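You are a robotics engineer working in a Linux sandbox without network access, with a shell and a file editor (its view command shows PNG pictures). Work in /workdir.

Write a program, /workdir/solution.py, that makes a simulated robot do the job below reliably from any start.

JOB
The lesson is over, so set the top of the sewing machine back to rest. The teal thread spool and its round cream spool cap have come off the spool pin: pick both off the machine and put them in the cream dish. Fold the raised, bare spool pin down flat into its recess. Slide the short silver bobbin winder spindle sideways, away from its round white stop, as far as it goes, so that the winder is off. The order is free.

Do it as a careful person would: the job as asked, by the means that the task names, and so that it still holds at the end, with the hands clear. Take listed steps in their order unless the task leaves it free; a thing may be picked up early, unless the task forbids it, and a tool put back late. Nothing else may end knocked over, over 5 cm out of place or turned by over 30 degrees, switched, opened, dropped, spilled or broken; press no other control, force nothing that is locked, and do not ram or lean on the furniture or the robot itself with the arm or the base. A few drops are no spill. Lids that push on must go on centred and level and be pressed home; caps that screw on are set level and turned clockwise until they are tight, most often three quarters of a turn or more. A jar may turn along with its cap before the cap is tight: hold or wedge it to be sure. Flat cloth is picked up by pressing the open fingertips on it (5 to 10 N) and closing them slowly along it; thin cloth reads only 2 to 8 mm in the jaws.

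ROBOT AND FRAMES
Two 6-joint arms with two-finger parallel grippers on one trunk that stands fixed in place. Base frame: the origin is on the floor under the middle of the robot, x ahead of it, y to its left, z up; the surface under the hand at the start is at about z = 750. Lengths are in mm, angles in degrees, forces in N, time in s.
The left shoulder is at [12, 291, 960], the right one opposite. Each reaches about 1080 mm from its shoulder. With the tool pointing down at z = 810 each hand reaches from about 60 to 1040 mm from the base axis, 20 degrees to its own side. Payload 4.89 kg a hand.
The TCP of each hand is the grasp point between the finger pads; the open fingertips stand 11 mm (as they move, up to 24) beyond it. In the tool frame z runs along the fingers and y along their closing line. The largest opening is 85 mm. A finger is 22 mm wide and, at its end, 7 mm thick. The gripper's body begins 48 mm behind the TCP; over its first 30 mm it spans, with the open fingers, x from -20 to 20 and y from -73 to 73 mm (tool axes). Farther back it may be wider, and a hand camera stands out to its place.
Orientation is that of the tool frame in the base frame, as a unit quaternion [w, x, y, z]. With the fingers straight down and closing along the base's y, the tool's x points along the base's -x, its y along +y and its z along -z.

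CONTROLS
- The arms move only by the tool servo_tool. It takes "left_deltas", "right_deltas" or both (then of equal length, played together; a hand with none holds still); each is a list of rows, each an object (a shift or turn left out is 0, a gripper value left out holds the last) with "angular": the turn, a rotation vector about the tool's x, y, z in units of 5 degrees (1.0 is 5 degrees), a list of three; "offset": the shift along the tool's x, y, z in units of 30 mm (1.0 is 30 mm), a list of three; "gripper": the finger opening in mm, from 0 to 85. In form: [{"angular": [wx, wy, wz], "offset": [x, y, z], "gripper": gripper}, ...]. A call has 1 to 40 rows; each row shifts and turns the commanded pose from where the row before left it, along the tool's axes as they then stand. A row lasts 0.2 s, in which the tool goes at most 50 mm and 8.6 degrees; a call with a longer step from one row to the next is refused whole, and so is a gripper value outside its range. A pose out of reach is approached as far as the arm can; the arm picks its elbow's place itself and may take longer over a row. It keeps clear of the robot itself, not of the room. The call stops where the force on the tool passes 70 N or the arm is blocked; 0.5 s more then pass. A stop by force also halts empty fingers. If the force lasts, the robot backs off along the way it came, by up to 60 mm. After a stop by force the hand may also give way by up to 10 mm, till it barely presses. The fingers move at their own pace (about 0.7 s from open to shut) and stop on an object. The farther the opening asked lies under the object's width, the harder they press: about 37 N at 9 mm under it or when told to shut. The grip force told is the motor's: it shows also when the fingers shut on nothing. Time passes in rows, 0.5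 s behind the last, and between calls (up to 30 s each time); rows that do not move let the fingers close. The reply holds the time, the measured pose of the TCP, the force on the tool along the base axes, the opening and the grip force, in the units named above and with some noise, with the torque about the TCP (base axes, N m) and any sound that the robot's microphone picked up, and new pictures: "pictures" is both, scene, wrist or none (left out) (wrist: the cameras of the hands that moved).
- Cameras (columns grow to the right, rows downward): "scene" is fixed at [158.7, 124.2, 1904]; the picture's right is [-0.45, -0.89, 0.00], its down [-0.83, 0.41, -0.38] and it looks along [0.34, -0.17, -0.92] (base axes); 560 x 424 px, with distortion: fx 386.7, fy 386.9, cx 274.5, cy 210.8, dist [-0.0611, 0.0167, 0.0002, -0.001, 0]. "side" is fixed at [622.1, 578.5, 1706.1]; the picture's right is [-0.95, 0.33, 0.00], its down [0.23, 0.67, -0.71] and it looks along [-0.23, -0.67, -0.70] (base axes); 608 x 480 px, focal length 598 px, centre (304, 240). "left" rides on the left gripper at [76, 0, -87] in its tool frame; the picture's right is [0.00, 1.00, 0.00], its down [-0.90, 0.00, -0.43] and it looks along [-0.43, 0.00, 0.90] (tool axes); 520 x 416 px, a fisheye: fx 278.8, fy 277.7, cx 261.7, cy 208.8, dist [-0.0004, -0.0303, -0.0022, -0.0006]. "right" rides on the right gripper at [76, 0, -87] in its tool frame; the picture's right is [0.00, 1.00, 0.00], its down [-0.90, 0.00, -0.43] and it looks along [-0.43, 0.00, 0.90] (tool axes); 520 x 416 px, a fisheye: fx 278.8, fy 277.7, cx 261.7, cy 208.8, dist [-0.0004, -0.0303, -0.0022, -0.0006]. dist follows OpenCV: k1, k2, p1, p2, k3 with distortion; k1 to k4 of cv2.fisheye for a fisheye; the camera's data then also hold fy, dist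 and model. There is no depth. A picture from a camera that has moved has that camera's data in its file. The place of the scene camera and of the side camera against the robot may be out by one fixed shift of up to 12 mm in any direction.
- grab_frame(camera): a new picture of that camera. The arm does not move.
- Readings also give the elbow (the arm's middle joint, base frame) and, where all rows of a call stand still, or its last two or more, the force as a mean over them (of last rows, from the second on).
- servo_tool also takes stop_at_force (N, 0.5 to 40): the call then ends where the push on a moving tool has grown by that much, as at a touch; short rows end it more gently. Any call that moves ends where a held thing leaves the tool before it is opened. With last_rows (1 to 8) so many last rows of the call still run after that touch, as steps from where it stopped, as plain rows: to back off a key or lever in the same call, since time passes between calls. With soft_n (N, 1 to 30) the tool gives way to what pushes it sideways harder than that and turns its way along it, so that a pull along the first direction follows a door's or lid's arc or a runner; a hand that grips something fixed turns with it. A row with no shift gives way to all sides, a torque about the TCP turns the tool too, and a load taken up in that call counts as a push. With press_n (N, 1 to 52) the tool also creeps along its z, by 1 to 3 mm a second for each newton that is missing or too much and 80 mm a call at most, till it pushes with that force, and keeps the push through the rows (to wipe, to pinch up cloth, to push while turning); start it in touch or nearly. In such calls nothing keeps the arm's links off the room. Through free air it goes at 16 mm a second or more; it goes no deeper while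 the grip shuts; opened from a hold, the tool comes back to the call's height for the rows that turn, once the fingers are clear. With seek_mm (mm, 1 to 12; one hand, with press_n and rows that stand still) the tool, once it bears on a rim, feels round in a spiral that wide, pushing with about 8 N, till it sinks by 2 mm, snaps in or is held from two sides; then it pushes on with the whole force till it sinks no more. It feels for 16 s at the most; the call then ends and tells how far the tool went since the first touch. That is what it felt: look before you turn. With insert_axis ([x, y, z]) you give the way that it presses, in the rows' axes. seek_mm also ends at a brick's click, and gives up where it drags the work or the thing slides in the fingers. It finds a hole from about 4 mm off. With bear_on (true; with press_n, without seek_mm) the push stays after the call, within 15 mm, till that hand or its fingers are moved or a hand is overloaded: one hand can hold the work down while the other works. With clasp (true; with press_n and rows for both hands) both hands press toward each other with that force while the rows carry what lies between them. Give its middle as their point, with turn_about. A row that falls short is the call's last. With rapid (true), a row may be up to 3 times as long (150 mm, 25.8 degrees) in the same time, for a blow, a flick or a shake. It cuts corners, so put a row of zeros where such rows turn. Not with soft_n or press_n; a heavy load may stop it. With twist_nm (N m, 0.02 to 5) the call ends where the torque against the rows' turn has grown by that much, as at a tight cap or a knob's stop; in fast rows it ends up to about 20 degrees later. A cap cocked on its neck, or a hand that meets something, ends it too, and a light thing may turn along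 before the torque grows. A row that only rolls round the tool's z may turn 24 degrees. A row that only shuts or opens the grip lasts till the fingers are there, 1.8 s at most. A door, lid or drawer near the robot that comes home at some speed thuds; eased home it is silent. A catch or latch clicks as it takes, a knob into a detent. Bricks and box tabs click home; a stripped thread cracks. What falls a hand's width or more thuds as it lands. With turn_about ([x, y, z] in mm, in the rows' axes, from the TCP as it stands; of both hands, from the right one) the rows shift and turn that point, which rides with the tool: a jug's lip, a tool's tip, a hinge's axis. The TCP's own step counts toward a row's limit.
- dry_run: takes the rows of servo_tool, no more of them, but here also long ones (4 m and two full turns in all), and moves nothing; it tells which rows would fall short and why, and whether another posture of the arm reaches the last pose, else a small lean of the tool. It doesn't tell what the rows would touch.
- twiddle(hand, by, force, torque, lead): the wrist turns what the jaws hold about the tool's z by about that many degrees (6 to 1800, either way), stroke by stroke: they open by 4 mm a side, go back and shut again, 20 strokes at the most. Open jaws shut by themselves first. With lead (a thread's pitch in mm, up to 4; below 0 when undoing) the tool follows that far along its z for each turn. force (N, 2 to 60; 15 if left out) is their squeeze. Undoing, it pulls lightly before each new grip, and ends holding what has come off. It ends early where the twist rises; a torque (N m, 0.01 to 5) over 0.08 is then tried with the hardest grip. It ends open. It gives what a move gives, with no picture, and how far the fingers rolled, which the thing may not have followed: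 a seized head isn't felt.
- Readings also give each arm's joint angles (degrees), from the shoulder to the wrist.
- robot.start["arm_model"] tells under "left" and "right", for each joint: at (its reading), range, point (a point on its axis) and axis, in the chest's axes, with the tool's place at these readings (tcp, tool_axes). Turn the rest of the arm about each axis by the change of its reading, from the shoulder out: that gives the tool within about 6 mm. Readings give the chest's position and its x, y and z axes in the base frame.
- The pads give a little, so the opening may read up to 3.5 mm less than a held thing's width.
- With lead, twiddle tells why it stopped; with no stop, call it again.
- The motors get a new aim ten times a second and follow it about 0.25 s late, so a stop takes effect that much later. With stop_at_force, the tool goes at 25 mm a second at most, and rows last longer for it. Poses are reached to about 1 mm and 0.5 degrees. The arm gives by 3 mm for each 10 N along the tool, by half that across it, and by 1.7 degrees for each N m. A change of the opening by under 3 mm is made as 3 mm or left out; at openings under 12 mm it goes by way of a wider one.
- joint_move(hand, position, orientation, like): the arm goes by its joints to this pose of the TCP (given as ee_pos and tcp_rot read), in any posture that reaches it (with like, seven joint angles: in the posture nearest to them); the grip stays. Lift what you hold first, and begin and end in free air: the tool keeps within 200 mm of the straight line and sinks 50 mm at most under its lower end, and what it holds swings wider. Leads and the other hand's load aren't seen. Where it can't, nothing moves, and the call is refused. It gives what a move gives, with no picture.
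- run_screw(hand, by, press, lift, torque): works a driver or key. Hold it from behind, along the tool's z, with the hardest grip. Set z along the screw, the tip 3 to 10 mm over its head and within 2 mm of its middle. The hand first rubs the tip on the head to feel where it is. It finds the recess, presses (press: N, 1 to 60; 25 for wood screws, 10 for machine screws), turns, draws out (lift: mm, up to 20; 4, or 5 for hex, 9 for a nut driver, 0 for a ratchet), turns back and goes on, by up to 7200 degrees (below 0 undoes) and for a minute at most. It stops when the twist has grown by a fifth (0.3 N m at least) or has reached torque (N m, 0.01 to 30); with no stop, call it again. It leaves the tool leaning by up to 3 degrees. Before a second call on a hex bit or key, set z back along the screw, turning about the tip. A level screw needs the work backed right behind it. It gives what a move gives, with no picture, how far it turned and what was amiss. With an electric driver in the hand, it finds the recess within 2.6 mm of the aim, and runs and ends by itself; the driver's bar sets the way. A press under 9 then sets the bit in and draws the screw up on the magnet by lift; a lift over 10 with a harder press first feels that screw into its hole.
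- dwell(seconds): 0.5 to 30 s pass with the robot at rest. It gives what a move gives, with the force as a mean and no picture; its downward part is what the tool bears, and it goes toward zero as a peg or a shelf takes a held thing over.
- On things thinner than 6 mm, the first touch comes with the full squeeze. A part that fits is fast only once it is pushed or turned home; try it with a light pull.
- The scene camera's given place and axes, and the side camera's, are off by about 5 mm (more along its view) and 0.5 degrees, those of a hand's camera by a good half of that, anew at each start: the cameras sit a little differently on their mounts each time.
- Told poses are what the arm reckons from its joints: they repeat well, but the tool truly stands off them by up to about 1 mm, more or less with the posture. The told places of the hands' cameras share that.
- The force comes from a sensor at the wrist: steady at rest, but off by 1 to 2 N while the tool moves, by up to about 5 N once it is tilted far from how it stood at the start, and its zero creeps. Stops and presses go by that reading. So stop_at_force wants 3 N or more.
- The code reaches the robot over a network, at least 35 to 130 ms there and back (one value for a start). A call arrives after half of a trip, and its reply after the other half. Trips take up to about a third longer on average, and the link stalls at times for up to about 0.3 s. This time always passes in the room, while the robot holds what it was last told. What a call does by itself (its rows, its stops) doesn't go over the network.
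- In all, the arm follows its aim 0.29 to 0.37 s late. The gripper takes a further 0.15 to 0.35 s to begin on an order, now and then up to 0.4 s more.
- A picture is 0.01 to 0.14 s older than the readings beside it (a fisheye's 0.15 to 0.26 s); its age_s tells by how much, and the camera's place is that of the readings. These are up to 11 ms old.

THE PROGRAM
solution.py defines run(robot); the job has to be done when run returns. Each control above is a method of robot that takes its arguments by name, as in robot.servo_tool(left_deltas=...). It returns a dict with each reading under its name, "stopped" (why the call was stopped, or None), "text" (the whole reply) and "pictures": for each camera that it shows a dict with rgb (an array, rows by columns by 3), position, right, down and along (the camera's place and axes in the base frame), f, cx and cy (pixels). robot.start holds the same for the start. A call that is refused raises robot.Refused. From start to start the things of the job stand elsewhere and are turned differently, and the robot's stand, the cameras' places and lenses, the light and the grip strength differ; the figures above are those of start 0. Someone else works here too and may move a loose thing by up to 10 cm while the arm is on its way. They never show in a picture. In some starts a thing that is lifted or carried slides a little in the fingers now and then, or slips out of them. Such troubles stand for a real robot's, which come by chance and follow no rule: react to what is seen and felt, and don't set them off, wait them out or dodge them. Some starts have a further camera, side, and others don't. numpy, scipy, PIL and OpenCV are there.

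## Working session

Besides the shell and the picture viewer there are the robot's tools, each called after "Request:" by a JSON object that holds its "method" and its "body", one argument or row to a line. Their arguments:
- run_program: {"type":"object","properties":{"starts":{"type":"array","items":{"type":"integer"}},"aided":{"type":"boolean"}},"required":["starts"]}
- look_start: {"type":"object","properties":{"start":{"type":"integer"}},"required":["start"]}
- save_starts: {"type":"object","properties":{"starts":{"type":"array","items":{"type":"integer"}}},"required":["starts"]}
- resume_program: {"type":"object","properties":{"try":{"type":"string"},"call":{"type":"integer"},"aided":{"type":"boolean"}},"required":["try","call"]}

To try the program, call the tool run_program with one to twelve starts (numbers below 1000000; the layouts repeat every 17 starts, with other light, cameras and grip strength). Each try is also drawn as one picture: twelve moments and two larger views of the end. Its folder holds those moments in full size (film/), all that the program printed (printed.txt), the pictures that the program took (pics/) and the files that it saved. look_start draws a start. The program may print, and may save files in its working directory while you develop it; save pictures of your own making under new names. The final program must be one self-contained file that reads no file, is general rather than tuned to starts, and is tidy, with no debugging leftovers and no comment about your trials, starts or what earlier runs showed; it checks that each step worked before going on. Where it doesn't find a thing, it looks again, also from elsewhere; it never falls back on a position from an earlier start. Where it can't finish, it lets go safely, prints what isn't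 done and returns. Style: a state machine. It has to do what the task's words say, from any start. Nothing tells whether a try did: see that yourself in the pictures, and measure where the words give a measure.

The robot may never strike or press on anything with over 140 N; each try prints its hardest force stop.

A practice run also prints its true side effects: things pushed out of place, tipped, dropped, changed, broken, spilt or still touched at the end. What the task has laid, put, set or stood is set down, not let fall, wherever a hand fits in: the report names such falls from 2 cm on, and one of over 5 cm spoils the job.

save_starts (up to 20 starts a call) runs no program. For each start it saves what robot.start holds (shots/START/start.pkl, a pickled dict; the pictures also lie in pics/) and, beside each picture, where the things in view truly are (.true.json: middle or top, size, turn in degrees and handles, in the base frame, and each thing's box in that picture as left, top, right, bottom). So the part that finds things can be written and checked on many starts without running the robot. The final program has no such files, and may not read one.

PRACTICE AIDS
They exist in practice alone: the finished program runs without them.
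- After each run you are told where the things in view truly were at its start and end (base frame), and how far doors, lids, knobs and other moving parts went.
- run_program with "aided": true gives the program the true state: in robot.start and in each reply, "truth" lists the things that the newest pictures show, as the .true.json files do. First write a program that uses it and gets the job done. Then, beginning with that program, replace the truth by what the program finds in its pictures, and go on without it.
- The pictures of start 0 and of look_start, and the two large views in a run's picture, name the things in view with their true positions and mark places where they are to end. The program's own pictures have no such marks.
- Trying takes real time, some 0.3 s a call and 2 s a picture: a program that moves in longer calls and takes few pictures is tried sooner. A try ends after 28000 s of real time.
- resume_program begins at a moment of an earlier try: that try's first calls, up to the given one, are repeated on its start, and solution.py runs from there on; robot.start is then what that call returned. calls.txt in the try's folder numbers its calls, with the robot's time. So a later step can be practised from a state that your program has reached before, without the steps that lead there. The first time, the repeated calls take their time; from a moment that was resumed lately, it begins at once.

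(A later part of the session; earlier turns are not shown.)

```bash
cd /workdir; mkdir -p dev; cat > dev/truth.py <<'E'
import json,glob,pickle,numpy as np
def truth(s):
    T={}
    for f in glob.glob(f'/workdir/shots/{s}/pics/000_*.true.json'):
        for t in json.load(open(f))['things']: T[t['name']]=t
    return T
def start(s): return pickle.load(open(f'/workdir/shots/{s}/start.pkl','rb'))
if __name__=='__main__':
  for s in range(17):
    T=truth(s); d=start(s)
    print('---',s,list(d['pictures']),d['left_ee_pos'],d['right_ee_pos'],d['left_tcp_rot'],d['right_tcp_rot'],d['chest position'],d['left_joint angles'])
    for n in ['spool cap','thread spool','button dish','spool pin','bobbin winder','winder spindle','carrying handle']:
        if n in T: print('  ',{k:v for k,v in T[n].items() if k not in('box','moves')})
    print('  ',[n for n in T])
E
python3 dev/truth.py
```

```text
--- 0 ['scene', 'right', 'left', 'side'] [348.9, 170.0, 1294.8] [372.8, -106.7, 1321.0] [0.0, 0.0, 1.0, 0.0] [0.0, -0.001, 1.0, 0.0] [-0.0, 0.1, 960.0] [20.4, -13.4, 0.0, 78.8, 65.4, 90.0, 20.3]
   {'name': 'spool cap', 'centre': [628.0, 79.0, 1025.0], 'size': [43.0, 43.0, 13.0], 'yaw': 90.0, 'tilt': 180, 'foot_top_z': [1018.0, 1031.0]}
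   {'name': 'thread spool', 'centre': [626.0, 21.0, 1030.0], 'size': [26.0, 26.0, 48.0], 'yaw': 180.0, 'tilt': 90, 'foot_top_z': [1015.0, 1045.0]}
   {'name': 'button dish', 'centre': [394.0, 108.0, 767.0], 'size': [116.0, 113.0, 34.0], 'yaw': 24.0, 'tilt': 0, 'foot_top_z': [750.0, 784.0]}
   {'name': 'spool pin', 'centre': [628.0, -5.0, 1080.0], 'handles': [[628.0, 3.0, 1126.0]], 'axis': [1.0, 0.0, 0.0], 'pivot': [628.0, -12.0, 1042.0], 'now': 80.0, 'shut_open': [0.0, 80.0]}
   {'name': 'bobbin winder', 'centre': [594.0, -69.0, 1045.0], 'handles': [[594.0, -69.0, 1056.0]], 'axis': [0.0, -1.0, 0.0], 'now': 7.0, 'shut_open': [0.0, 7.0]}
   {'name': 'winder spindle', 'centre': [594.0, -69.0, 1054.0], 'axis': [0.0, 0.0, 1.0], 'pivot': [594.0, -69.0, 1045.0], 'now': 0.0, 'shut_open': [0.0, 360.0]}
   {'name': 'carrying handle', 'centre': [641.0, 58.0, 1040.0], 'handles': [[659.0, 91.0, 1042.0]], 'axis': [0.0, -1.0, 0.0], 'pivot': [588.0, 49.0, 1039.0], 'now': -0.0, 'shut_open': [0.0, 90.0]}
   ['spool cap', 'button dish', 'thread spool', 'spool pin', 'bobbin winder', 'thread tension dial', 'winder spindle', 'stitch width dial', 'needle position dial', 'stitch length dial', 'carrying handle', 'handwheel', 'stitch selector dial', 'reverse lever']
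--- 1 ['scene', 'right', 'left', 'side'] [359.0, 146.1, 1294.6] [352.9, -161.8, 1329.5] [0.0, 0.0, 1.0, -0.001] [0.0, 0.0, 1.0, 0.001] [0.0, 0.0, 960.0] [23.1, -10.3, 0.0, 76.4, 66.1, 89.9, 23.1]
   {'name': 'spool cap', 'centre': [728.0, 79.0, 1025.0], 'size': [43.0, 43.0, 13.0], 'yaw': 90.0, 'tilt': 180, 'foot_top_z': [1018.0, 1031.0]}
   {'name': 'thread spool', 'centre': [726.0, 21.0, 1030.0], 'size': [26.0, 26.0, 48.0], 'yaw': 180.0, 'tilt': 90, 'foot_top_z': [1016.0, 1045.0]}
   {'name': 'button dish', 'centre': [520.0, -48.0, 767.0], 'size': [116.0, 113.0, 34.0], 'yaw': 147.0, 'tilt': 0, 'foot_top_z': [750.0, 784.0]}
   {'name': 'spool pin', 'centre': [728.0, -5.0, 1080.0], 'handles': [[728.0, 3.0, 1126.0]], 'axis': [1.0, 0.0, 0.0], 'pivot': [728.0, -12.0, 1042.0], 'now': 80.0, 'shut_open': [0.0, 80.0]}
   {'name': 'winder spindle', 'centre': [694.0, -69.0, 1054.0], 'axis': [0.0, 0.0, 1.0], 'pivot': [694.0, -69.0, 1045.0], 'now': 0.0, 'shut_open': [0.0, 360.0]}
   ['spool cap', 'button dish', 'thread spool', 'spool pin', 'thread tension dial', 'needle position dial', 'stitch width dial', 'winder spindle']
--- 2 ['scene', 'right', 'left', 'side'] [368.3, 122.5, 1294.5] [349.4, -169.0, 1294.6] [0.0, 0.0, 1.0, -0.001] [0.0, 0.0, 1.0, 0.0] [0.1, -0.0, 960.1] [25.7, -7.3, 0.0, 74.0, 66.8, 89.9, 25.7]
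   {'name': 'spool cap', 'centre': [628.0, 29.0, 1025.0], 'size': [43.0, 43.0, 13.0], 'yaw': 90.0, 'tilt': 180, 'foot_top_z': [1018.0, 1031.0]}
   {'name': 'thread spool', 'centre': [626.0, -29.0, 1030.0], 'size': [26.0, 26.0, 48.0], 'yaw': 180.0, 'tilt': 90, 'foot_top_z': [1016.0, 1045.0]}
   {'name': 'button dish', 'centre': [403.0, -52.0, 767.0], 'size': [116.0, 113.0, 34.0], 'yaw': 50.0, 'tilt': 0, 'foot_top_z': [750.0, 784.0]}
   {'name': 'spool pin', 'centre': [628.0, -55.0, 1080.0], 'handles': [[628.0, -47.0, 1126.0]], 'axis': [1.0, 0.0, 0.0], 'pivot': [628.0, -62.0, 1042.0], 'now': 80.0, 'shut_open': [0.0, 80.0]}
   {'name': 'bobbin winder', 'centre': [594.0, -119.0, 1045.0], 'handles': [[594.0, -119.0, 1056.0]], 'axis': [0.0, -1.0, 0.0], 'now': 7.0, 'shut_open': [0.0, 7.0]}
   {'name': 'winder spindle', 'centre': [594.0, -119.0, 1054.0], 'axis': [0.0, 0.0, 1.0], 'pivot': [594.0, -119.0, 1045.0], 'now': 0.0, 'shut_open': [0.0, 360.0]}
   {'name': 'carrying handle', 'centre': [641.0, 7.0, 1040.0], 'handles': [[659.0, 41.0, 1042.0]], 'axis': [0.0, -1.0, 0.0], 'pivot': [588.0, -1.0, 1039.0], 'now': -0.0, 'shut_open': [0.0, 90.0]}
   ['spool cap', 'button dish', 'thread spool', 'spool pin', 'bobbin winder', 'thread tension dial', 'winder spindle', 'needle position dial', 'stitch width dial', 'stitch length dial', 'carrying handle', 'handwheel', 'stitch selector dial', 'reverse lever']
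--- 3 ['scene', 'right', 'left', 'side'] [360.6, 143.7, 1295.0] [372.7, -107.6, 1357.7] [0.0, 0.0, 1.0, 0.0] [0.0, 0.0, 1.0, 0.0] [0.1, -0.1, 960.1] [23.4, -9.9, 0.0, 76.1, 66.2, 90.0, 23.4]
   {'name': 'spool cap', 'centre': [678.0, 79.0, 1025.0], 'size': [43.0, 43.0, 13.0], 'yaw': 90.0, 'tilt': 180, 'foot_top_z': [1018.0, 1031.0]}
   {'name': 'thread spool', 'centre': [676.0, 21.0, 1030.0], 'size': [26.0, 26.0, 48.0], 'yaw': 180.0, 'tilt': 90, 'foot_top_z': [1016.0, 1045.0]}
   {'name': 'button dish', 'centre': [477.0, 179.0, 767.0], 'size': [116.0, 113.0, 34.0], 'yaw': 77.0, 'tilt': 0, 'foot_top_z': [750.0, 784.0]}
   {'name': 'spool pin', 'centre': [678.0, -5.0, 1080.0], 'handles': [[678.0, 3.0, 1126.0]], 'axis': [1.0, 0.0, 0.0], 'pivot': [678.0, -12.0, 1042.0], 'now': 80.0, 'shut_open': [0.0, 80.0]}
   {'name': 'bobbin winder', 'centre': [644.0, -69.0, 1045.0], 'handles': [[644.0, -69.0, 1056.0]], 'axis': [0.0, -1.0, 0.0], 'now': 7.0, 'shut_open': [0.0, 7.0]}
   {'name': 'winder spindle', 'centre': [644.0, -69.0, 1054.0], 'axis': [0.0, 0.0, 1.0], 'pivot': [644.0, -69.0, 1045.0], 'now': 0.0, 'shut_open': [0.0, 360.0]}
   {'name': 'carrying handle', 'centre': [691.0, 57.0, 1040.0], 'handles': [[709.0, 91.0, 1042.0]], 'axis': [0.0, -1.0, 0.0], 'pivot': [638.0, 49.0, 1039.0], 'now': -0.0, 'shut_open': [0.0, 90.0]}
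   ['spool cap', 'button dish', 'thread spool', 'spool pin', 'bobbin winder', 'thread tension dial', 'needle position dial', 'winder spindle', 'stitch width dial', 'stitch length dial', 'carrying handle']
--- 4 ['scene', 'right', 'left', 'side'] [361.9, 138.8, 1340.2] [369.4, -118.6, 1314.6] [0.0, 0.001, 1.0, 0.0] [0.0, 0.001, 1.0, 0.0] [0.0, -0.0, 959.9] [24.0, -6.4, 0.0, 65.7, 59.4, 90.0, 23.9]
   {'name': 'spool cap', 'centre': [678.0, 79.0, 1025.0], 'size': [43.0, 43.0, 13.0], 'yaw': 90.0, 'tilt': 180, 'foot_top_z': [1018.0, 1031.0]}
   {'name': 'thread spool', 'centre': [676.0, 21.0, 1031.0], 'size': [26.0, 26.0, 48.0], 'yaw': 180.0, 'tilt': 90, 'foot_top_z': [1015.0, 1046.0]}
   {'name': 'button dish', 'centre': [475.0, 216.0, 767.0], 'size': [116.0, 113.0, 34.0], 'yaw': -11.0, 'tilt': 0, 'foot_top_z': [750.0, 784.0]}
   {'name': 'spool pin', 'centre': [678.0, -5.0, 1080.0], 'handles': [[678.0, 3.0, 1126.0]], 'axis': [1.0, 0.0, 0.0], 'pivot': [678.0, -12.0, 1042.0], 'now': 80.0, 'shut_open': [0.0, 80.0]}
   {'name': 'winder spindle', 'centre': [644.0, -69.0, 1054.0], 'axis': [0.0, 0.0, 1.0], 'pivot': [644.0, -69.0, 1045.0], 'now': 0.0, 'shut_open': [0.0, 360.0]}
   ['spool cap', 'button dish', 'thread spool', 'spool pin', 'winder spindle', 'stitch width dial', 'stitch length dial', 'thread tension dial', 'needle position dial', 'handwheel']
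--- 5 ['scene', 'right', 'left', 'side'] [372.7, 108.3, 1294.6] [356.7, -153.1, 1316.0] [0.0, -0.001, 1.0, 0.0] [0.0, 0.001, 1.0, 0.0] [0.0, -0.1, 960.1] [27.2, -5.4, 0.0, 72.3, 66.9, 90.0, 27.3]
   {'name': 'spool cap', 'centre': [628.0, 29.0, 1025.0], 'size': [43.0, 43.0, 13.0], 'yaw': 90.0, 'tilt': 180, 'foot_top_z': [1018.0, 1031.0]}
   {'name': 'thread spool', 'centre': [626.0, -29.0, 1031.0], 'size': [26.0, 26.0, 48.0], 'yaw': 180.0, 'tilt': 90, 'foot_top_z': [1015.0, 1046.0]}
   {'name': 'button dish', 'centre': [444.0, 140.0, 767.0], 'size': [116.0, 113.0, 34.0], 'yaw': -95.0, 'tilt': 0, 'foot_top_z': [750.0, 784.0]}
   {'name': 'spool pin', 'centre': [628.0, -55.0, 1080.0], 'handles': [[628.0, -47.0, 1126.0]], 'axis': [1.0, 0.0, 0.0], 'pivot': [628.0, -62.0, 1042.0], 'now': 80.0, 'shut_open': [0.0, 80.0]}
   {'name': 'bobbin winder', 'centre': [594.0, -119.0, 1045.0], 'handles': [[594.0, -119.0, 1056.0]], 'axis': [0.0, -1.0, 0.0], 'now': 7.0, 'shut_open': [0.0, 7.0]}
   {'name': 'winder spindle', 'centre': [594.0, -119.0, 1054.0], 'axis': [0.0, 0.0, 1.0], 'pivot': [594.0, -119.0, 1045.0], 'now': 0.0, 'shut_open': [0.0, 360.0]}
   {'name': 'carrying handle', 'centre': [641.0, 7.0, 1040.0], 'handles': [[659.0, 41.0, 1042.0]], 'axis': [0.0, -1.0, 0.0], 'pivot': [588.0, -1.0, 1039.0], 'now': -0.0, 'shut_open': [0.0, 90.0]}
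   ['spool cap', 'button dish', 'thread spool', 'spool pin', 'bobbin winder', 'thread tension dial', 'needle position dial', 'winder spindle', 'stitch width dial', 'stitch length dial', 'carrying handle', 'handwheel', 'stitch selector dial', 'reverse lever']
--- 6 ['scene', 'right', 'left', 'side'] [375.7, 97.5, 1294.5] [354.3, -158.9, 1294.9] [-0.001, 0.0, 1.0, 0.0] [0.0, 0.001, 1.0, 0.001] [-0.1, 0.1, 960.0] [28.3, -4.1, 0.0, 71.1, 67.0, 90.0, 28.3]
   {'name': 'spool cap', 'centre': [678.0, 29.0, 1025.0], 'size': [43.0, 43.0, 13.0], 'yaw': 90.0, 'tilt': 180, 'foot_top_z': [1018.0, 1031.0]}
   {'name': 'thread spool', 'centre': [676.0, -29.0, 1030.0], 'size': [26.0, 26.0, 48.0], 'yaw': 180.0, 'tilt': 90, 'foot_top_z': [1016.0, 1045.0]}
   {'name': 'button dish', 'centre': [459.0, 43.0, 767.0], 'size': [116.0, 113.0, 34.0], 'yaw': 65.0, 'tilt': 0, 'foot_top_z': [750.0, 784.0]}
   {'name': 'spool pin', 'centre': [678.0, -55.0, 1080.0], 'handles': [[678.0, -47.0, 1126.0]], 'axis': [1.0, 0.0, 0.0], 'pivot': [678.0, -62.0, 1042.0], 'now': 80.0, 'shut_open': [0.0, 80.0]}
   {'name': 'bobbin winder', 'centre': [644.0, -119.0, 1045.0], 'handles': [[644.0, -119.0, 1056.0]], 'axis': [0.0, -1.0, 0.0], 'now': 7.0, 'shut_open': [0.0, 7.0]}
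   {'name': 'winder spindle', 'centre': [644.0, -119.0, 1054.0], 'axis': [0.0, 0.0, 1.0], 'pivot': [644.0, -119.0, 1045.0], 'now': 0.0, 'shut_open': [0.0, 360.0]}
   {'name': 'carrying handle', 'centre': [691.0, 7.0, 1040.0], 'handles': [[709.0, 41.0, 1042.0]], 'axis': [0.0, -1.0, 0.0], 'pivot': [638.0, -1.0, 1039.0], 'now': -0.0, 'shut_open': [0.0, 90.0]}
   ['spool cap', 'button dish', 'thread spool', 'spool pin', 'bobbin winder', 'thread tension dial', 'needle position dial', 'winder spindle', 'stitch width dial', 'stitch length dial', 'carrying handle', 'handwheel']
--- 7 ['scene', 'right', 'left', 'side'] [343.1, 181.7, 1361.5] [348.0, -171.3, 1295.0] [0.0, 0.0, 1.0, 0.0] [0.001, 0.0, 1.0, 0.0] [-0.0, -0.2, 960.0] [18.9, -10.3, 0.0, 65.2, 54.9, 90.0, 18.9]
   {'name': 'spool cap', 'centre': [678.0, 79.0, 1025.0], 'size': [43.0, 43.0, 13.0], 'yaw': 90.0, 'tilt': 180, 'foot_top_z': [1018.0, 1031.0]}
   {'name': 'thread spool', 'centre': [676.0, 21.0, 1030.0], 'size': [26.0, 26.0, 48.0], 'yaw': 180.0, 'tilt': 90, 'foot_top_z': [1016.0, 1045.0]}
   {'name': 'button dish', 'centre': [470.0, 94.0, 767.0], 'size': [116.0, 113.0, 34.0], 'yaw': 165.0, 'tilt': 0, 'foot_top_z': [750.0, 784.0]}
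   {'name': 'spool pin', 'centre': [678.0, -5.0, 1080.0], 'handles': [[678.0, 3.0, 1126.0]], 'axis': [1.0, 0.0, 0.0], 'pivot': [678.0, -12.0, 1042.0], 'now': 80.0, 'shut_open': [0.0, 80.0]}
   {'name': 'winder spindle', 'centre': [644.0, -69.0, 1054.0], 'axis': [0.0, 0.0, 1.0], 'pivot': [644.0, -69.0, 1045.0], 'now': 0.0, 'shut_open': [0.0, 360.0]}
   ['spool cap', 'button dish', 'thread spool', 'spool pin', 'winder spindle', 'stitch width dial', 'stitch length dial', 'thread tension dial', 'handwheel', 'needle position dial']
--- 8 ['scene', 'right', 'left', 'side'] [344.2, 179.4, 1315.1] [371.1, -113.7, 1327.2] [0.0, 0.001, 1.0, 0.0] [0.001, 0.001, 1.0, 0.0] [0.1, -0.1, 959.9] [19.2, -13.4, 0.0, 75.5, 62.0, 90.0, 19.1]
   {'name': 'spool cap', 'centre': [728.0, 129.0, 1025.0], 'size': [43.0, 43.0, 13.0], 'yaw': 90.0, 'tilt': 180, 'foot_top_z': [1018.0, 1031.0]}
   {'name': 'thread spool', 'centre': [726.0, 71.0, 1030.0], 'size': [26.0, 26.0, 48.0], 'yaw': 180.0, 'tilt': 90, 'foot_top_z': [1016.0, 1045.0]}
   {'name': 'button dish', 'centre': [499.0, -86.0, 767.0], 'size': [116.0, 113.0, 34.0], 'yaw': 81.0, 'tilt': 0, 'foot_top_z': [750.0, 784.0]}
   {'name': 'spool pin', 'centre': [728.0, 45.0, 1080.0], 'handles': [[728.0, 53.0, 1126.0]], 'axis': [1.0, 0.0, 0.0], 'pivot': [728.0, 38.0, 1042.0], 'now': 80.0, 'shut_open': [0.0, 80.0]}
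   {'name': 'winder spindle', 'centre': [694.0, -19.0, 1054.0], 'axis': [0.0, 0.0, 1.0], 'pivot': [694.0, -19.0, 1045.0], 'now': 0.0, 'shut_open': [0.0, 360.0]}
   ['spool cap', 'button dish', 'thread spool', 'spool pin', 'thread tension dial', 'winder spindle', 'needle position dial', 'stitch width dial', 'stitch length dial']
--- 9 ['scene', 'right', 'left', 'side'] [361.9, 140.2, 1294.6] [355.9, -156.5, 1334.4] [0.0, 0.0, 1.0, 0.0] [-0.001, 0.001, 1.0, 0.0] [0.0, -0.3, 960.1] [23.8, -9.5, 0.0, 75.8, 66.3, 90.0, 23.8]
   {'name': 'spool cap', 'centre': [678.0, 79.0, 1025.0], 'size': [43.0, 43.0, 13.0], 'yaw': 90.0, 'tilt': 180, 'foot_top_z': [1018.0, 1031.0]}
   {'name': 'thread spool', 'centre': [676.0, 21.0, 1030.0], 'size': [26.0, 26.0, 48.0], 'yaw': 180.0, 'tilt': 90, 'foot_top_z': [1016.0, 1045.0]}
   {'name': 'button dish', 'centre': [478.0, 83.0, 767.0], 'size': [116.0, 113.0, 34.0], 'yaw': -92.0, 'tilt': 0, 'foot_top_z': [750.0, 784.0]}
   {'name': 'spool pin', 'centre': [678.0, -5.0, 1080.0], 'handles': [[678.0, 3.0, 1126.0]], 'axis': [1.0, 0.0, 0.0], 'pivot': [678.0, -12.0, 1042.0], 'now': 80.0, 'shut_open': [0.0, 80.0]}
   {'name': 'winder spindle', 'centre': [644.0, -69.0, 1054.0], 'axis': [0.0, 0.0, 1.0], 'pivot': [644.0, -69.0, 1045.0], 'now': 0.0, 'shut_open': [0.0, 360.0]}
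   {'name': 'carrying handle', 'centre': [691.0, 57.0, 1040.0], 'handles': [[709.0, 91.0, 1042.0]], 'axis': [0.0, -1.0, 0.0], 'pivot': [638.0, 49.0, 1039.0], 'now': -0.0, 'shut_open': [0.0, 90.0]}
   ['spool cap', 'button dish', 'thread spool', 'spool pin', 'thread tension dial', 'needle position dial', 'winder spindle', 'stitch width dial', 'stitch length dial', 'carrying handle']
--- 10 ['scene', 'right', 'left', 'side'] [340.0, 186.5, 1294.6] [370.7, -114.2, 1294.7] [0.0, 0.0, 1.0, 0.0] [0.0, 0.0, 1.0, 0.0] [-0.1, -0.0, 959.9] [18.2, -15.8, 0.0, 80.5, 64.7, 90.0, 18.2]
   {'name': 'spool cap', 'centre': [728.0, 79.0, 1025.0], 'size': [43.0, 43.0, 13.0], 'yaw': 90.0, 'tilt': 180, 'foot_top_z': [1018.0, 1031.0]}
   {'name': 'thread spool', 'centre': [726.0, 21.0, 1030.0], 'size': [26.0, 26.0, 48.0], 'yaw': 180.0, 'tilt': 90, 'foot_top_z': [1016.0, 1045.0]}
   {'name': 'button dish', 'centre': [524.0, -20.0, 767.0], 'size': [116.0, 113.0, 34.0], 'yaw': -11.0, 'tilt': 0, 'foot_top_z': [750.0, 784.0]}
   {'name': 'spool pin', 'centre': [728.0, -5.0, 1080.0], 'handles': [[728.0, 3.0, 1126.0]], 'axis': [1.0, 0.0, 0.0], 'pivot': [728.0, -12.0, 1042.0], 'now': 80.0, 'shut_open': [0.0, 80.0]}
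   {'name': 'bobbin winder', 'centre': [694.0, -69.0, 1045.0], 'handles': [[694.0, -69.0, 1056.0]], 'axis': [0.0, -1.0, 0.0], 'now': 7.0, 'shut_open': [0.0, 7.0]}
   {'name': 'winder spindle', 'centre': [694.0, -69.0, 1054.0], 'axis': [0.0, 0.0, 1.0], 'pivot': [694.0, -69.0, 1045.0], 'now': 0.0, 'shut_open': [0.0, 360.0]}
   ['spool cap', 'button dish', 'thread spool', 'spool pin', 'bobbin winder', 'stitch width dial', 'winder spindle', 'stitch length dial', 'thread tension dial', 'needle position dial']
--- 11 ['scene', 'right', 'left', 'side'] [342.4, 182.2, 1325.5] [363.1, -136.8, 1323.1] [0.0, 0.0, 1.0, 0.0] [0.0, 0.0, 1.0, 0.002] [-0.1, 0.0, 960.2] [18.8, -13.1, 0.0, 73.5, 60.3, 90.0, 18.8]
   {'name': 'spool cap', 'centre': [678.0, 79.0, 1025.0], 'size': [43.0, 43.0, 13.0], 'yaw': 90.0, 'tilt': 180, 'foot_top_z': [1018.0, 1031.0]}
   {'name': 'thread spool', 'centre': [676.0, 21.0, 1030.0], 'size': [26.0, 26.0, 48.0], 'yaw': 180.0, 'tilt': 90, 'foot_top_z': [1016.0, 1045.0]}
   {'name': 'button dish', 'centre': [480.0, 191.0, 767.0], 'size': [116.0, 113.0, 34.0], 'yaw': 93.0, 'tilt': 0, 'foot_top_z': [750.0, 784.0]}
   {'name': 'spool pin', 'centre': [678.0, -5.0, 1080.0], 'handles': [[678.0, 3.0, 1126.0]], 'axis': [1.0, 0.0, 0.0], 'pivot': [678.0, -12.0, 1042.0], 'now': 80.0, 'shut_open': [0.0, 80.0]}
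   ['spool cap', 'button dish', 'thread spool', 'spool pin', 'stitch width dial', 'thread tension dial', 'stitch length dial', 'needle position dial', 'handwheel']
--- 12 ['scene', 'right', 'left', 'side'] [366.6, 126.8, 1320.1] [357.1, -151.1, 1334.5] [0.0, 0.0, 1.0, 0.0] [0.0, 0.0, 1.0, 0.002] [0.0, 0.1, 960.0] [25.3, -6.2, 0.0, 68.9, 62.7, 90.0, 25.3]
   {'name': 'spool cap', 'centre': [678.0, 29.0, 1025.0], 'size': [43.0, 43.0, 13.0], 'yaw': 90.0, 'tilt': 180, 'foot_top_z': [1018.0, 1031.0]}
   {'name': 'thread spool', 'centre': [676.0, -29.0, 1031.0], 'size': [26.0, 26.0, 48.0], 'yaw': 180.0, 'tilt': 90, 'foot_top_z': [1015.0, 1046.0]}
   {'name': 'button dish', 'centre': [479.0, -56.0, 767.0], 'size': [116.0, 113.0, 34.0], 'yaw': 101.0, 'tilt': 0, 'foot_top_z': [750.0, 784.0]}
   {'name': 'spool pin', 'centre': [678.0, -55.0, 1080.0], 'handles': [[678.0, -47.0, 1126.0]], 'axis': [1.0, 0.0, 0.0], 'pivot': [678.0, -62.0, 1042.0], 'now': 80.0, 'shut_open': [0.0, 80.0]}
   {'name': 'bobbin winder', 'centre': [644.0, -119.0, 1045.0], 'handles': [[644.0, -119.0, 1056.0]], 'axis': [0.0, -1.0, 0.0], 'now': 7.0, 'shut_open': [0.0, 7.0]}
   {'name': 'winder spindle', 'centre': [644.0, -119.0, 1054.0], 'axis': [0.0, 0.0, 1.0], 'pivot': [644.0, -119.0, 1045.0], 'now': 0.0, 'shut_open': [0.0, 360.0]}
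   {'name': 'carrying handle', 'centre': [691.0, 8.0, 1040.0], 'handles': [[709.0, 41.0, 1042.0]], 'axis': [0.0, -1.0, 0.0], 'pivot': [638.0, -1.0, 1039.0], 'now': -0.0, 'shut_open': [0.0, 90.0]}
   ['spool cap', 'button dish', 'thread spool', 'spool pin', 'bobbin winder', 'thread tension dial', 'needle position dial', 'winder spindle', 'stitch width dial', 'stitch length dial', 'carrying handle']
--- 13 ['scene', 'right', 'left', 'side'] [343.3, 179.3, 1349.9] [366.6, -126.9, 1294.4] [0.0, 0.0, 1.0, -0.001] [0.0, 0.0, 1.0, 0.0] [-0.1, -0.0, 960.0] [19.2, -11.0, 0.0, 67.8, 56.8, 89.9, 19.2]
   {'name': 'spool cap', 'centre': [628.0, 79.0, 1025.0], 'size': [43.0, 43.0, 13.0], 'yaw': 90.0, 'tilt': 180, 'foot_top_z': [1018.0, 1031.0]}
   {'name': 'thread spool', 'centre': [626.0, 21.0, 1030.0], 'size': [26.0, 26.0, 48.0], 'yaw': 180.0, 'tilt': 90, 'foot_top_z': [1016.0, 1045.0]}
   {'name': 'button dish', 'centre': [404.0, -2.0, 767.0], 'size': [116.0, 113.0, 34.0], 'yaw': -124.0, 'tilt': 0, 'foot_top_z': [750.0, 784.0]}
   {'name': 'spool pin', 'centre': [628.0, -5.0, 1080.0], 'handles': [[628.0, 3.0, 1126.0]], 'axis': [1.0, 0.0, 0.0], 'pivot': [628.0, -12.0, 1042.0], 'now': 80.0, 'shut_open': [0.0, 80.0]}
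   {'name': 'winder spindle', 'centre': [594.0, -69.0, 1054.0], 'axis': [0.0, 0.0, 1.0], 'pivot': [594.0, -69.0, 1045.0], 'now': 0.0, 'shut_open': [0.0, 360.0]}
   {'name': 'carrying handle', 'centre': [641.0, 57.0, 1040.0], 'handles': [[659.0, 91.0, 1042.0]], 'axis': [0.0, -1.0, 0.0], 'pivot': [588.0, 49.0, 1039.0], 'now': -0.0, 'shut_open': [0.0, 90.0]}
   ['spool cap', 'button dish', 'thread spool', 'spool pin', 'winder spindle', 'stitch width dial', 'stitch length dial', 'needle position dial', 'handwheel', 'thread tension dial', 'carrying handle', 'stitch selector dial', 'reverse lever']
--- 14 ['scene', 'right', 'left', 'side'] [375.7, 97.4, 1294.7] [348.8, -170.1, 1294.5] [0.0, 0.0, 1.0, 0.0] [0.0, 0.0, 1.0, 0.0] [0.0, -0.2, 960.0] [28.3, -4.1, 0.0, 71.1, 67.1, 90.0, 28.3]
   {'name': 'spool cap', 'centre': [628.0, 29.0, 1025.0], 'size': [43.0, 43.0, 13.0], 'yaw': 90.0, 'tilt': 180, 'foot_top_z': [1018.0, 1031.0]}
   {'name': 'thread spool', 'centre': [626.0, -29.0, 1030.0], 'size': [26.0, 26.0, 48.0], 'yaw': 180.0, 'tilt': 90, 'foot_top_z': [1016.0, 1045.0]}
   {'name': 'button dish', 'centre': [396.0, -7.0, 767.0], 'size': [116.0, 113.0, 34.0], 'yaw': 109.0, 'tilt': 0, 'foot_top_z': [750.0, 784.0]}
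   {'name': 'spool pin', 'centre': [628.0, -55.0, 1080.0], 'handles': [[628.0, -47.0, 1126.0]], 'axis': [1.0, 0.0, 0.0], 'pivot': [628.0, -62.0, 1042.0], 'now': 80.0, 'shut_open': [0.0, 80.0]}
   {'name': 'winder spindle', 'centre': [594.0, -119.0, 1054.0], 'axis': [0.0, 0.0, 1.0], 'pivot': [594.0, -119.0, 1045.0], 'now': 0.0, 'shut_open': [0.0, 360.0]}
   {'name': 'carrying handle', 'centre': [641.0, 7.0, 1040.0], 'handles': [[659.0, 41.0, 1042.0]], 'axis': [0.0, -1.0, 0.0], 'pivot': [588.0, -1.0, 1039.0], 'now': -0.0, 'shut_open': [0.0, 90.0]}
   ['spool cap', 'button dish', 'thread spool', 'spool pin', 'thread tension dial', 'needle position dial', 'winder spindle', 'stitch width dial', 'stitch length dial', 'carrying handle', 'handwheel', 'stitch selector dial', 'reverse lever']
--- 15 ['scene', 'right', 'left', 'side'] [348.3, 170.6, 1294.6] [369.7, -117.5, 1294.6] [0.0, 0.0, 1.0, 0.0] [0.0, 0.0, 1.0, 0.0] [-0.0, -0.0, 960.0] [20.3, -13.5, 0.0, 78.9, 65.3, 90.0, 20.3]
   {'name': 'spool cap', 'centre': [628.0, 79.0, 1025.0], 'size': [43.0, 43.0, 13.0], 'yaw': 90.0, 'tilt': 180, 'foot_top_z': [1018.0, 1031.0]}
   {'name': 'thread spool', 'centre': [626.0, 21.0, 1030.0], 'size': [26.0, 26.0, 48.0], 'yaw': 180.0, 'tilt': 90, 'foot_top_z': [1016.0, 1045.0]}
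   {'name': 'button dish', 'centre': [405.0, 112.0, 767.0], 'size': [116.0, 113.0, 34.0], 'yaw': -129.0, 'tilt': 0, 'foot_top_z': [750.0, 784.0]}
   {'name': 'spool pin', 'centre': [628.0, -5.0, 1080.0], 'handles': [[628.0, 3.0, 1126.0]], 'axis': [1.0, 0.0, 0.0], 'pivot': [628.0, -12.0, 1042.0], 'now': 80.0, 'shut_open': [0.0, 80.0]}
   {'name': 'winder spindle', 'centre': [594.0, -69.0, 1054.0], 'axis': [0.0, 0.0, 1.0], 'pivot': [594.0, -69.0, 1045.0], 'now': 0.0, 'shut_open': [0.0, 360.0]}
   {'name': 'carrying handle', 'centre': [641.0, 58.0, 1040.0], 'handles': [[659.0, 91.0, 1042.0]], 'axis': [0.0, -1.0, 0.0], 'pivot': [588.0, 49.0, 1039.0], 'now': -0.0, 'shut_open': [0.0, 90.0]}
   ['spool cap', 'button dish', 'thread spool', 'spool pin', 'winder spindle', 'stitch width dial', 'thread tension dial', 'stitch length dial', 'needle position dial', 'handwheel', 'carrying handle', 'stitch selector dial', 'reverse lever']
--- 16 ['scene', 'right', 'left', 'side'] [355.1, 155.0, 1295.1] [368.7, -120.1, 1293.8] [0.0, 0.0, 1.0, -0.001] [-0.001, 0.0, 1.0, -0.001] [-0.1, -0.1, 960.0] [22.1, -11.5, 0.0, 77.3, 65.9, 89.9, 22.1]
   {'name': 'spool cap', 'centre': [678.0, 129.0, 1025.0], 'size': [43.0, 43.0, 13.0], 'yaw': 90.0, 'tilt': 180, 'foot_top_z': [1018.0, 1031.0]}
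   {'name': 'thread spool', 'centre': [676.0, 71.0, 1031.0], 'size': [26.0, 26.0, 48.0], 'yaw': 180.0, 'tilt': 90, 'foot_top_z': [1015.0, 1046.0]}
   {'name': 'button dish', 'centre': [451.0, -24.0, 767.0], 'size': [116.0, 113.0, 34.0], 'yaw': 55.0, 'tilt': 0, 'foot_top_z': [750.0, 784.0]}
   {'name': 'spool pin', 'centre': [678.0, 45.0, 1080.0], 'handles': [[678.0, 53.0, 1126.0]], 'axis': [1.0, 0.0, 0.0], 'pivot': [678.0, 38.0, 1042.0], 'now': 80.0, 'shut_open': [0.0, 80.0]}
   {'name': 'bobbin winder', 'centre': [644.0, -19.0, 1045.0], 'handles': [[644.0, -19.0, 1056.0]], 'axis': [0.0, -1.0, 0.0], 'now': 7.0, 'shut_open': [0.0, 7.0]}
   {'name': 'winder spindle', 'centre': [644.0, -19.0, 1054.0], 'axis': [0.0, 0.0, 1.0], 'pivot': [644.0, -19.0, 1045.0], 'now': 0.0, 'shut_open': [0.0, 360.0]}
   {'name': 'carrying handle', 'centre': [691.0, 108.0, 1040.0], 'handles': [[709.0, 141.0, 1042.0]], 'axis': [0.0, -1.0, 0.0], 'pivot': [638.0, 99.0, 1039.0], 'now': -0.0, 'shut_open': [0.0, 90.0]}
   ['spool cap', 'button dish', 'thread spool', 'spool pin', 'bobbin winder', 'needle position dial', 'thread tension dial', 'winder spindle', 'stitch width dial', 'stitch length dial', 'handwheel', 'carrying handle']
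```

```bash
cd /workdir; python3 - <<'E'
from PIL import Image
import os
for cam in ['scene','left','right','side']:
    ims=[Image.open(f'shots/{s}/pics/000_{cam}.png').convert('RGB') if os.path.exists(f'shots/{s}/pics/000_{cam}.png') else None for s in range(17)]
    w,h=ims[0].size
    for part,rng in enumerate([range(0,9),range(9,17)]):
        M=Image.new('RGB',(w*3,h*3))
        for i,s in enumerate(rng):
            if ims[s]: M.paste(ims[s].resize((w,h)),((i%3)*w,(i//3)*h))
        M.save(f'dev/m_{cam}_{part}.png')
    print(cam,[i.size if i else None for i in ims])
E
```

```text
scene [(560, 424), (560, 424), (560, 424), (560, 424), (560, 424), (560, 424), (560, 424), (560, 424), (560, 424), (560, 424), (560, 424), (560, 424), (560, 424), (560, 424), (560, 424), (560, 424), (560, 424)]
left [(520, 416), (520, 416), (520, 416), (520, 416), (520, 416), (520, 416), (520, 416), (520, 416), (520, 416), (520, 416), (520, 416), (520, 416), (520, 416), (520, 416), (520, 416), (520, 416), (520, 416)]
right [(520, 416), (520, 416), (520, 416), (520, 416), (520, 416), (520, 416), (520, 416), (520, 416), (520, 416), (520, 416), (520, 416), (520, 416), (520, 416), (520, 416), (520, 416), (520, 416), (520, 416)]
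side [(608, 480), (608, 480), (608, 480), (608, 480), (608, 480), (608, 480), (608, 480), (608, 480), (608, 480), (608, 480), (608, 480), (608, 480), (608, 480), (608, 480), (608, 480), (608, 480), (608, 480)]
```

View /workdir/dev/m_scene_0.png

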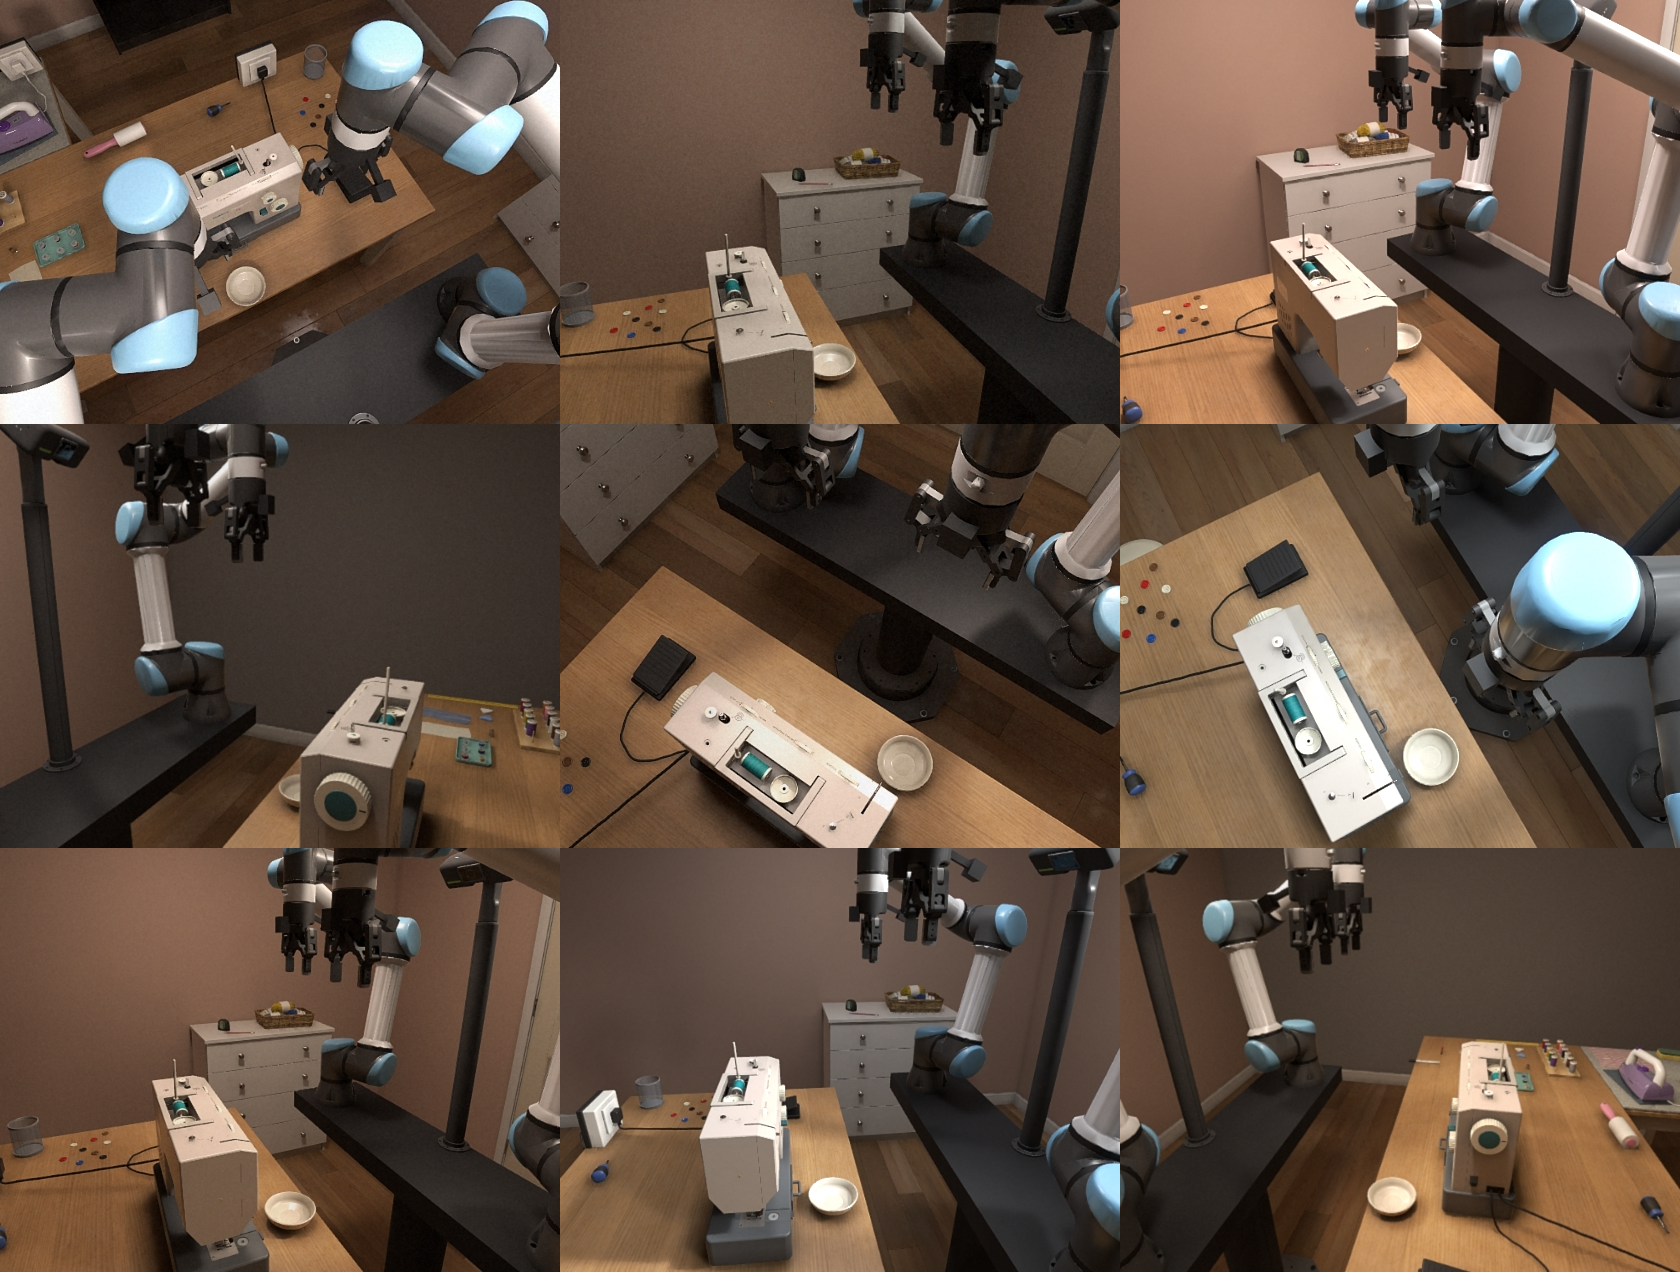

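View /workdir/dev/m_left_0.png

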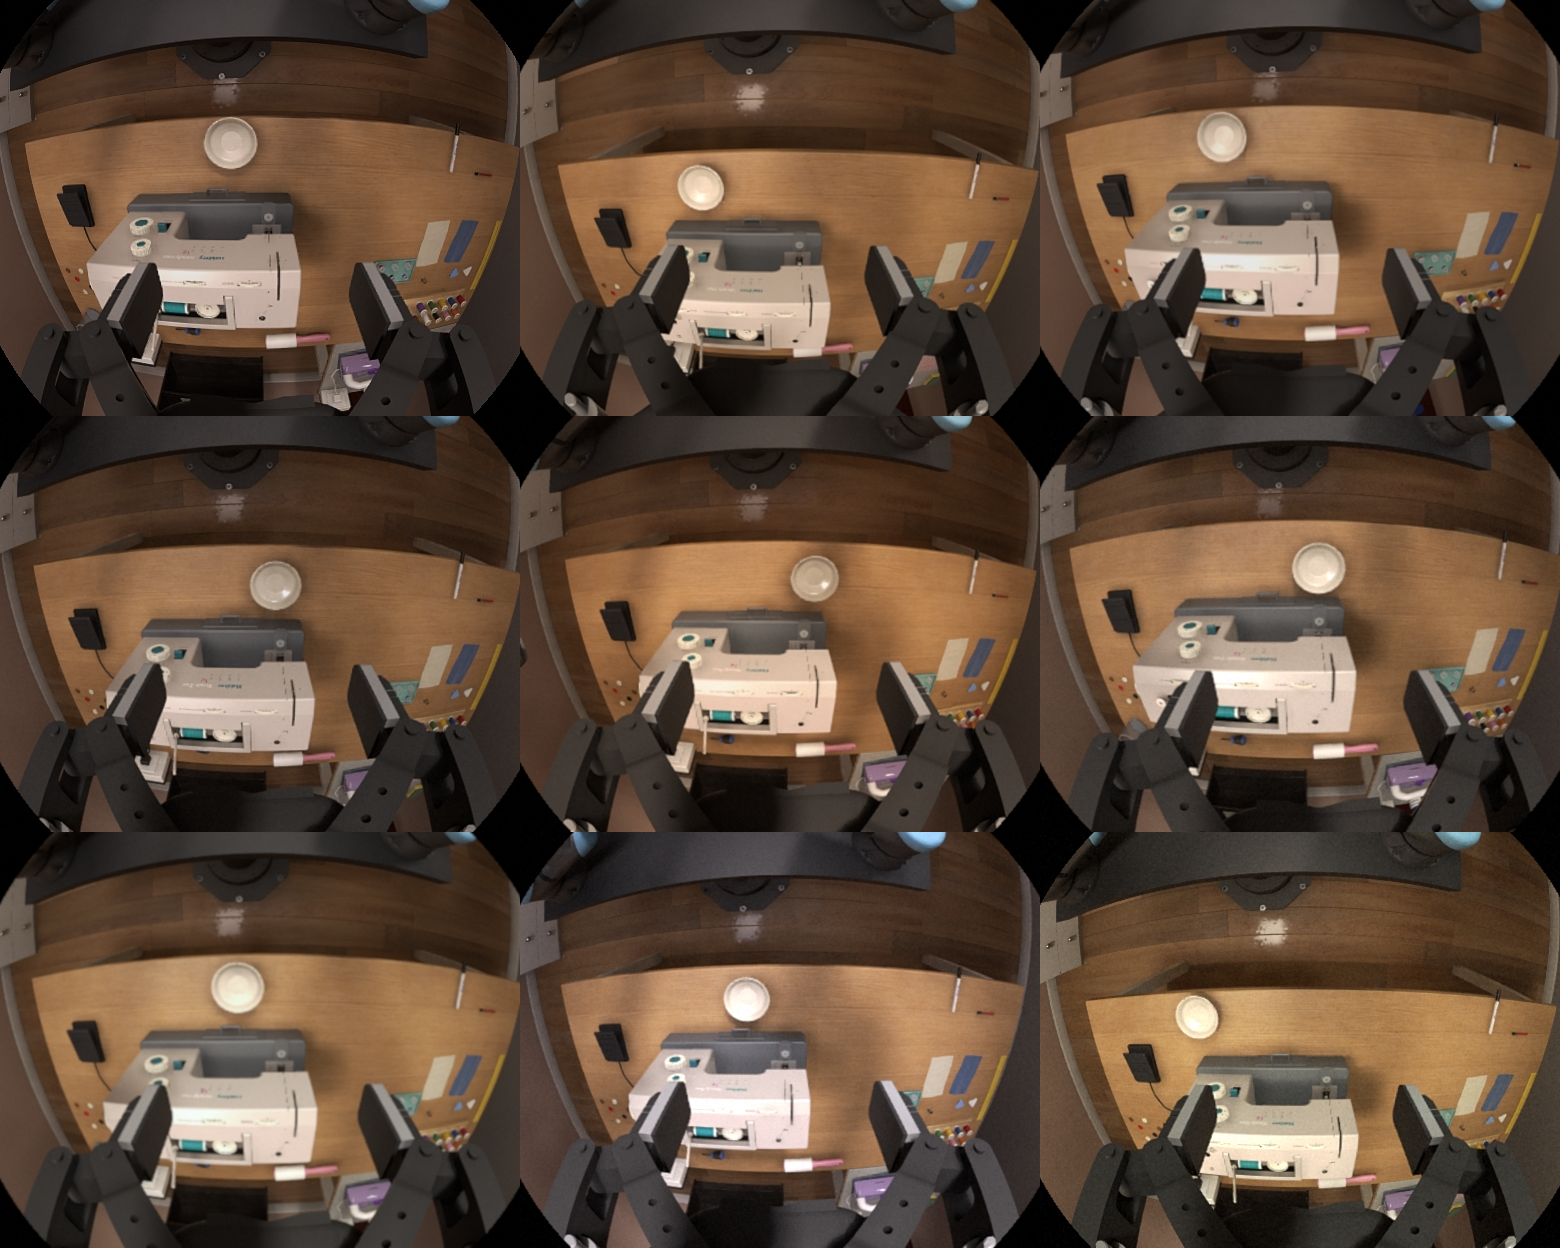

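```bash
cd /workdir; cat > dev/lib.py <<'E'
import numpy as np, cv2, pickle
from scipy.spatial.transform import Rotation as Rot
def quatR(q): return Rot.from_quat([q[1],q[2],q[3],q[0]]).as_matrix()
def down(yaw=0.0, pitch=0.0, roll=0.0):
    R0=np.diag([-1.0,1.0,-1.0])
    return Rot.from_euler('z',yaw,degrees=True).as_matrix()@R0@Rot.from_euler('y',pitch,degrees=True).as_matrix()@Rot.from_euler('x',roll,degrees=True).as_matrix()
class Arm:
    def __init__(s,robot,hand):
        s.r=robot; s.h=hand; s.last=robot.start
    @property
    def p(s): return np.array(s.last[s.h+'_ee_pos'],float)
    @property
    def R(s): return quatR(s.last[s.h+'_tcp_rot'])
    @property
    def F(s): return np.array(s.last[s.h+'_contact_force'],float)
    @property
    def opening(s): return s.last[s.h+'_opening']
    def rows(s,way,step=40.0,turn=8.0,grip=None):
        p,R=s.p,s.R; out=[]
        for P,Q in way:
            Q=R if Q is None else Q; P=np.array(P,float)
            rv=Rot.from_matrix(R.T@Q).as_rotvec()
            n=int(max(1,np.ceil(np.linalg.norm(P-p)/step),np.ceil(np.degrees(np.linalg.norm(rv))/turn)))
            d=(P-p)/n; dR=Rot.from_rotvec(rv/n).as_matrix()
            for i in range(n):
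                row={'offset':list(map(float,R.T@d/30)),'angular':list(map(float,np.degrees(rv/n)/5))}
                if grip is not None: row['gripper']=grip
                out.append(row); R=R@dR
            p=P
        return out
    def servo(s,rows,**kw):
        for i in range(0,len(rows),40):
            s.last=s.r.servo_tool(**{s.h+'_deltas':rows[i:i+40]},**kw)
            if s.last['stopped']: print('STOP',s.last['stopped']); break
        return s.last
    def go(s,P,Q=None,step=40.0,grip=None,hold=0,**kw):
        return s.servo(s.rows([(P,Q)],step=step,grip=grip)+[{}]*hold,**kw)
    def grip(s,w,**kw): return s.servo([{'gripper':w}],**kw)
    def pic(s):
        return s.r.grab_frame(camera=s.h)['pictures'][s.h]
    def say(s,t=''): print(t,'t',s.last['time'],'p',s.p,'F',s.F,'T',s.last[s.h+'_ft_torque'],'open',s.opening,'gf',s.last[s.h+'_grip_force'],'stop',s.last['stopped'])
def T(robot):
    return {t['name']:t for t in robot.start['truth']}
E
cat > dev/e1.py <<'E'
def run(robot):
    t=T(robot); print(list(t))
    piv=np.array(t['spool pin']['pivot'])
    A=Arm(robot,'left'); B=Arm(robot,'right')
    B.go([350,-350,1320]); B.say('right')
    A.last=B.last
    pics=[]
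    def view(target,dist,yaw,pitch):
        R=down(yaw,pitch)
        al=R@np.array([-0.43,0,0.90]); cam=np.array(target)-al*dist
        P=cam-R@np.array([76,0,-87.])
        A.go([A.p[0],A.p[1],max(A.p[2],1200)])
        A.go([P[0],P[1],max(P[2],1200)],R); A.go(P,R,hold=2); A.say(str(P)); print(A.last['left_joint angles'])
        pics.append(A.pic())
    view(piv+[0,30,0],300,0,25)
    view(piv+[0,30,0],220,0,25)
    view(piv+[0,80,-10],170,0,25)
    view(piv+[-34,-57,0],170,0,25)
    view(piv+[-34,-57,0],200,0,-10)
    view(piv+[0,60,-10],240,0,-10)
    view(piv+[0,60,-10],240,-90,0)
    view(piv+[0,60,-10],240,90,0)
    view(piv+[0,60,-10],240,0,45)
    pickle.dump(pics,open('pics.pkl','wb'))
    print(A.last['text'])
E
cat dev/lib.py dev/e1.py > solution.py
```

```text
(no output)
```

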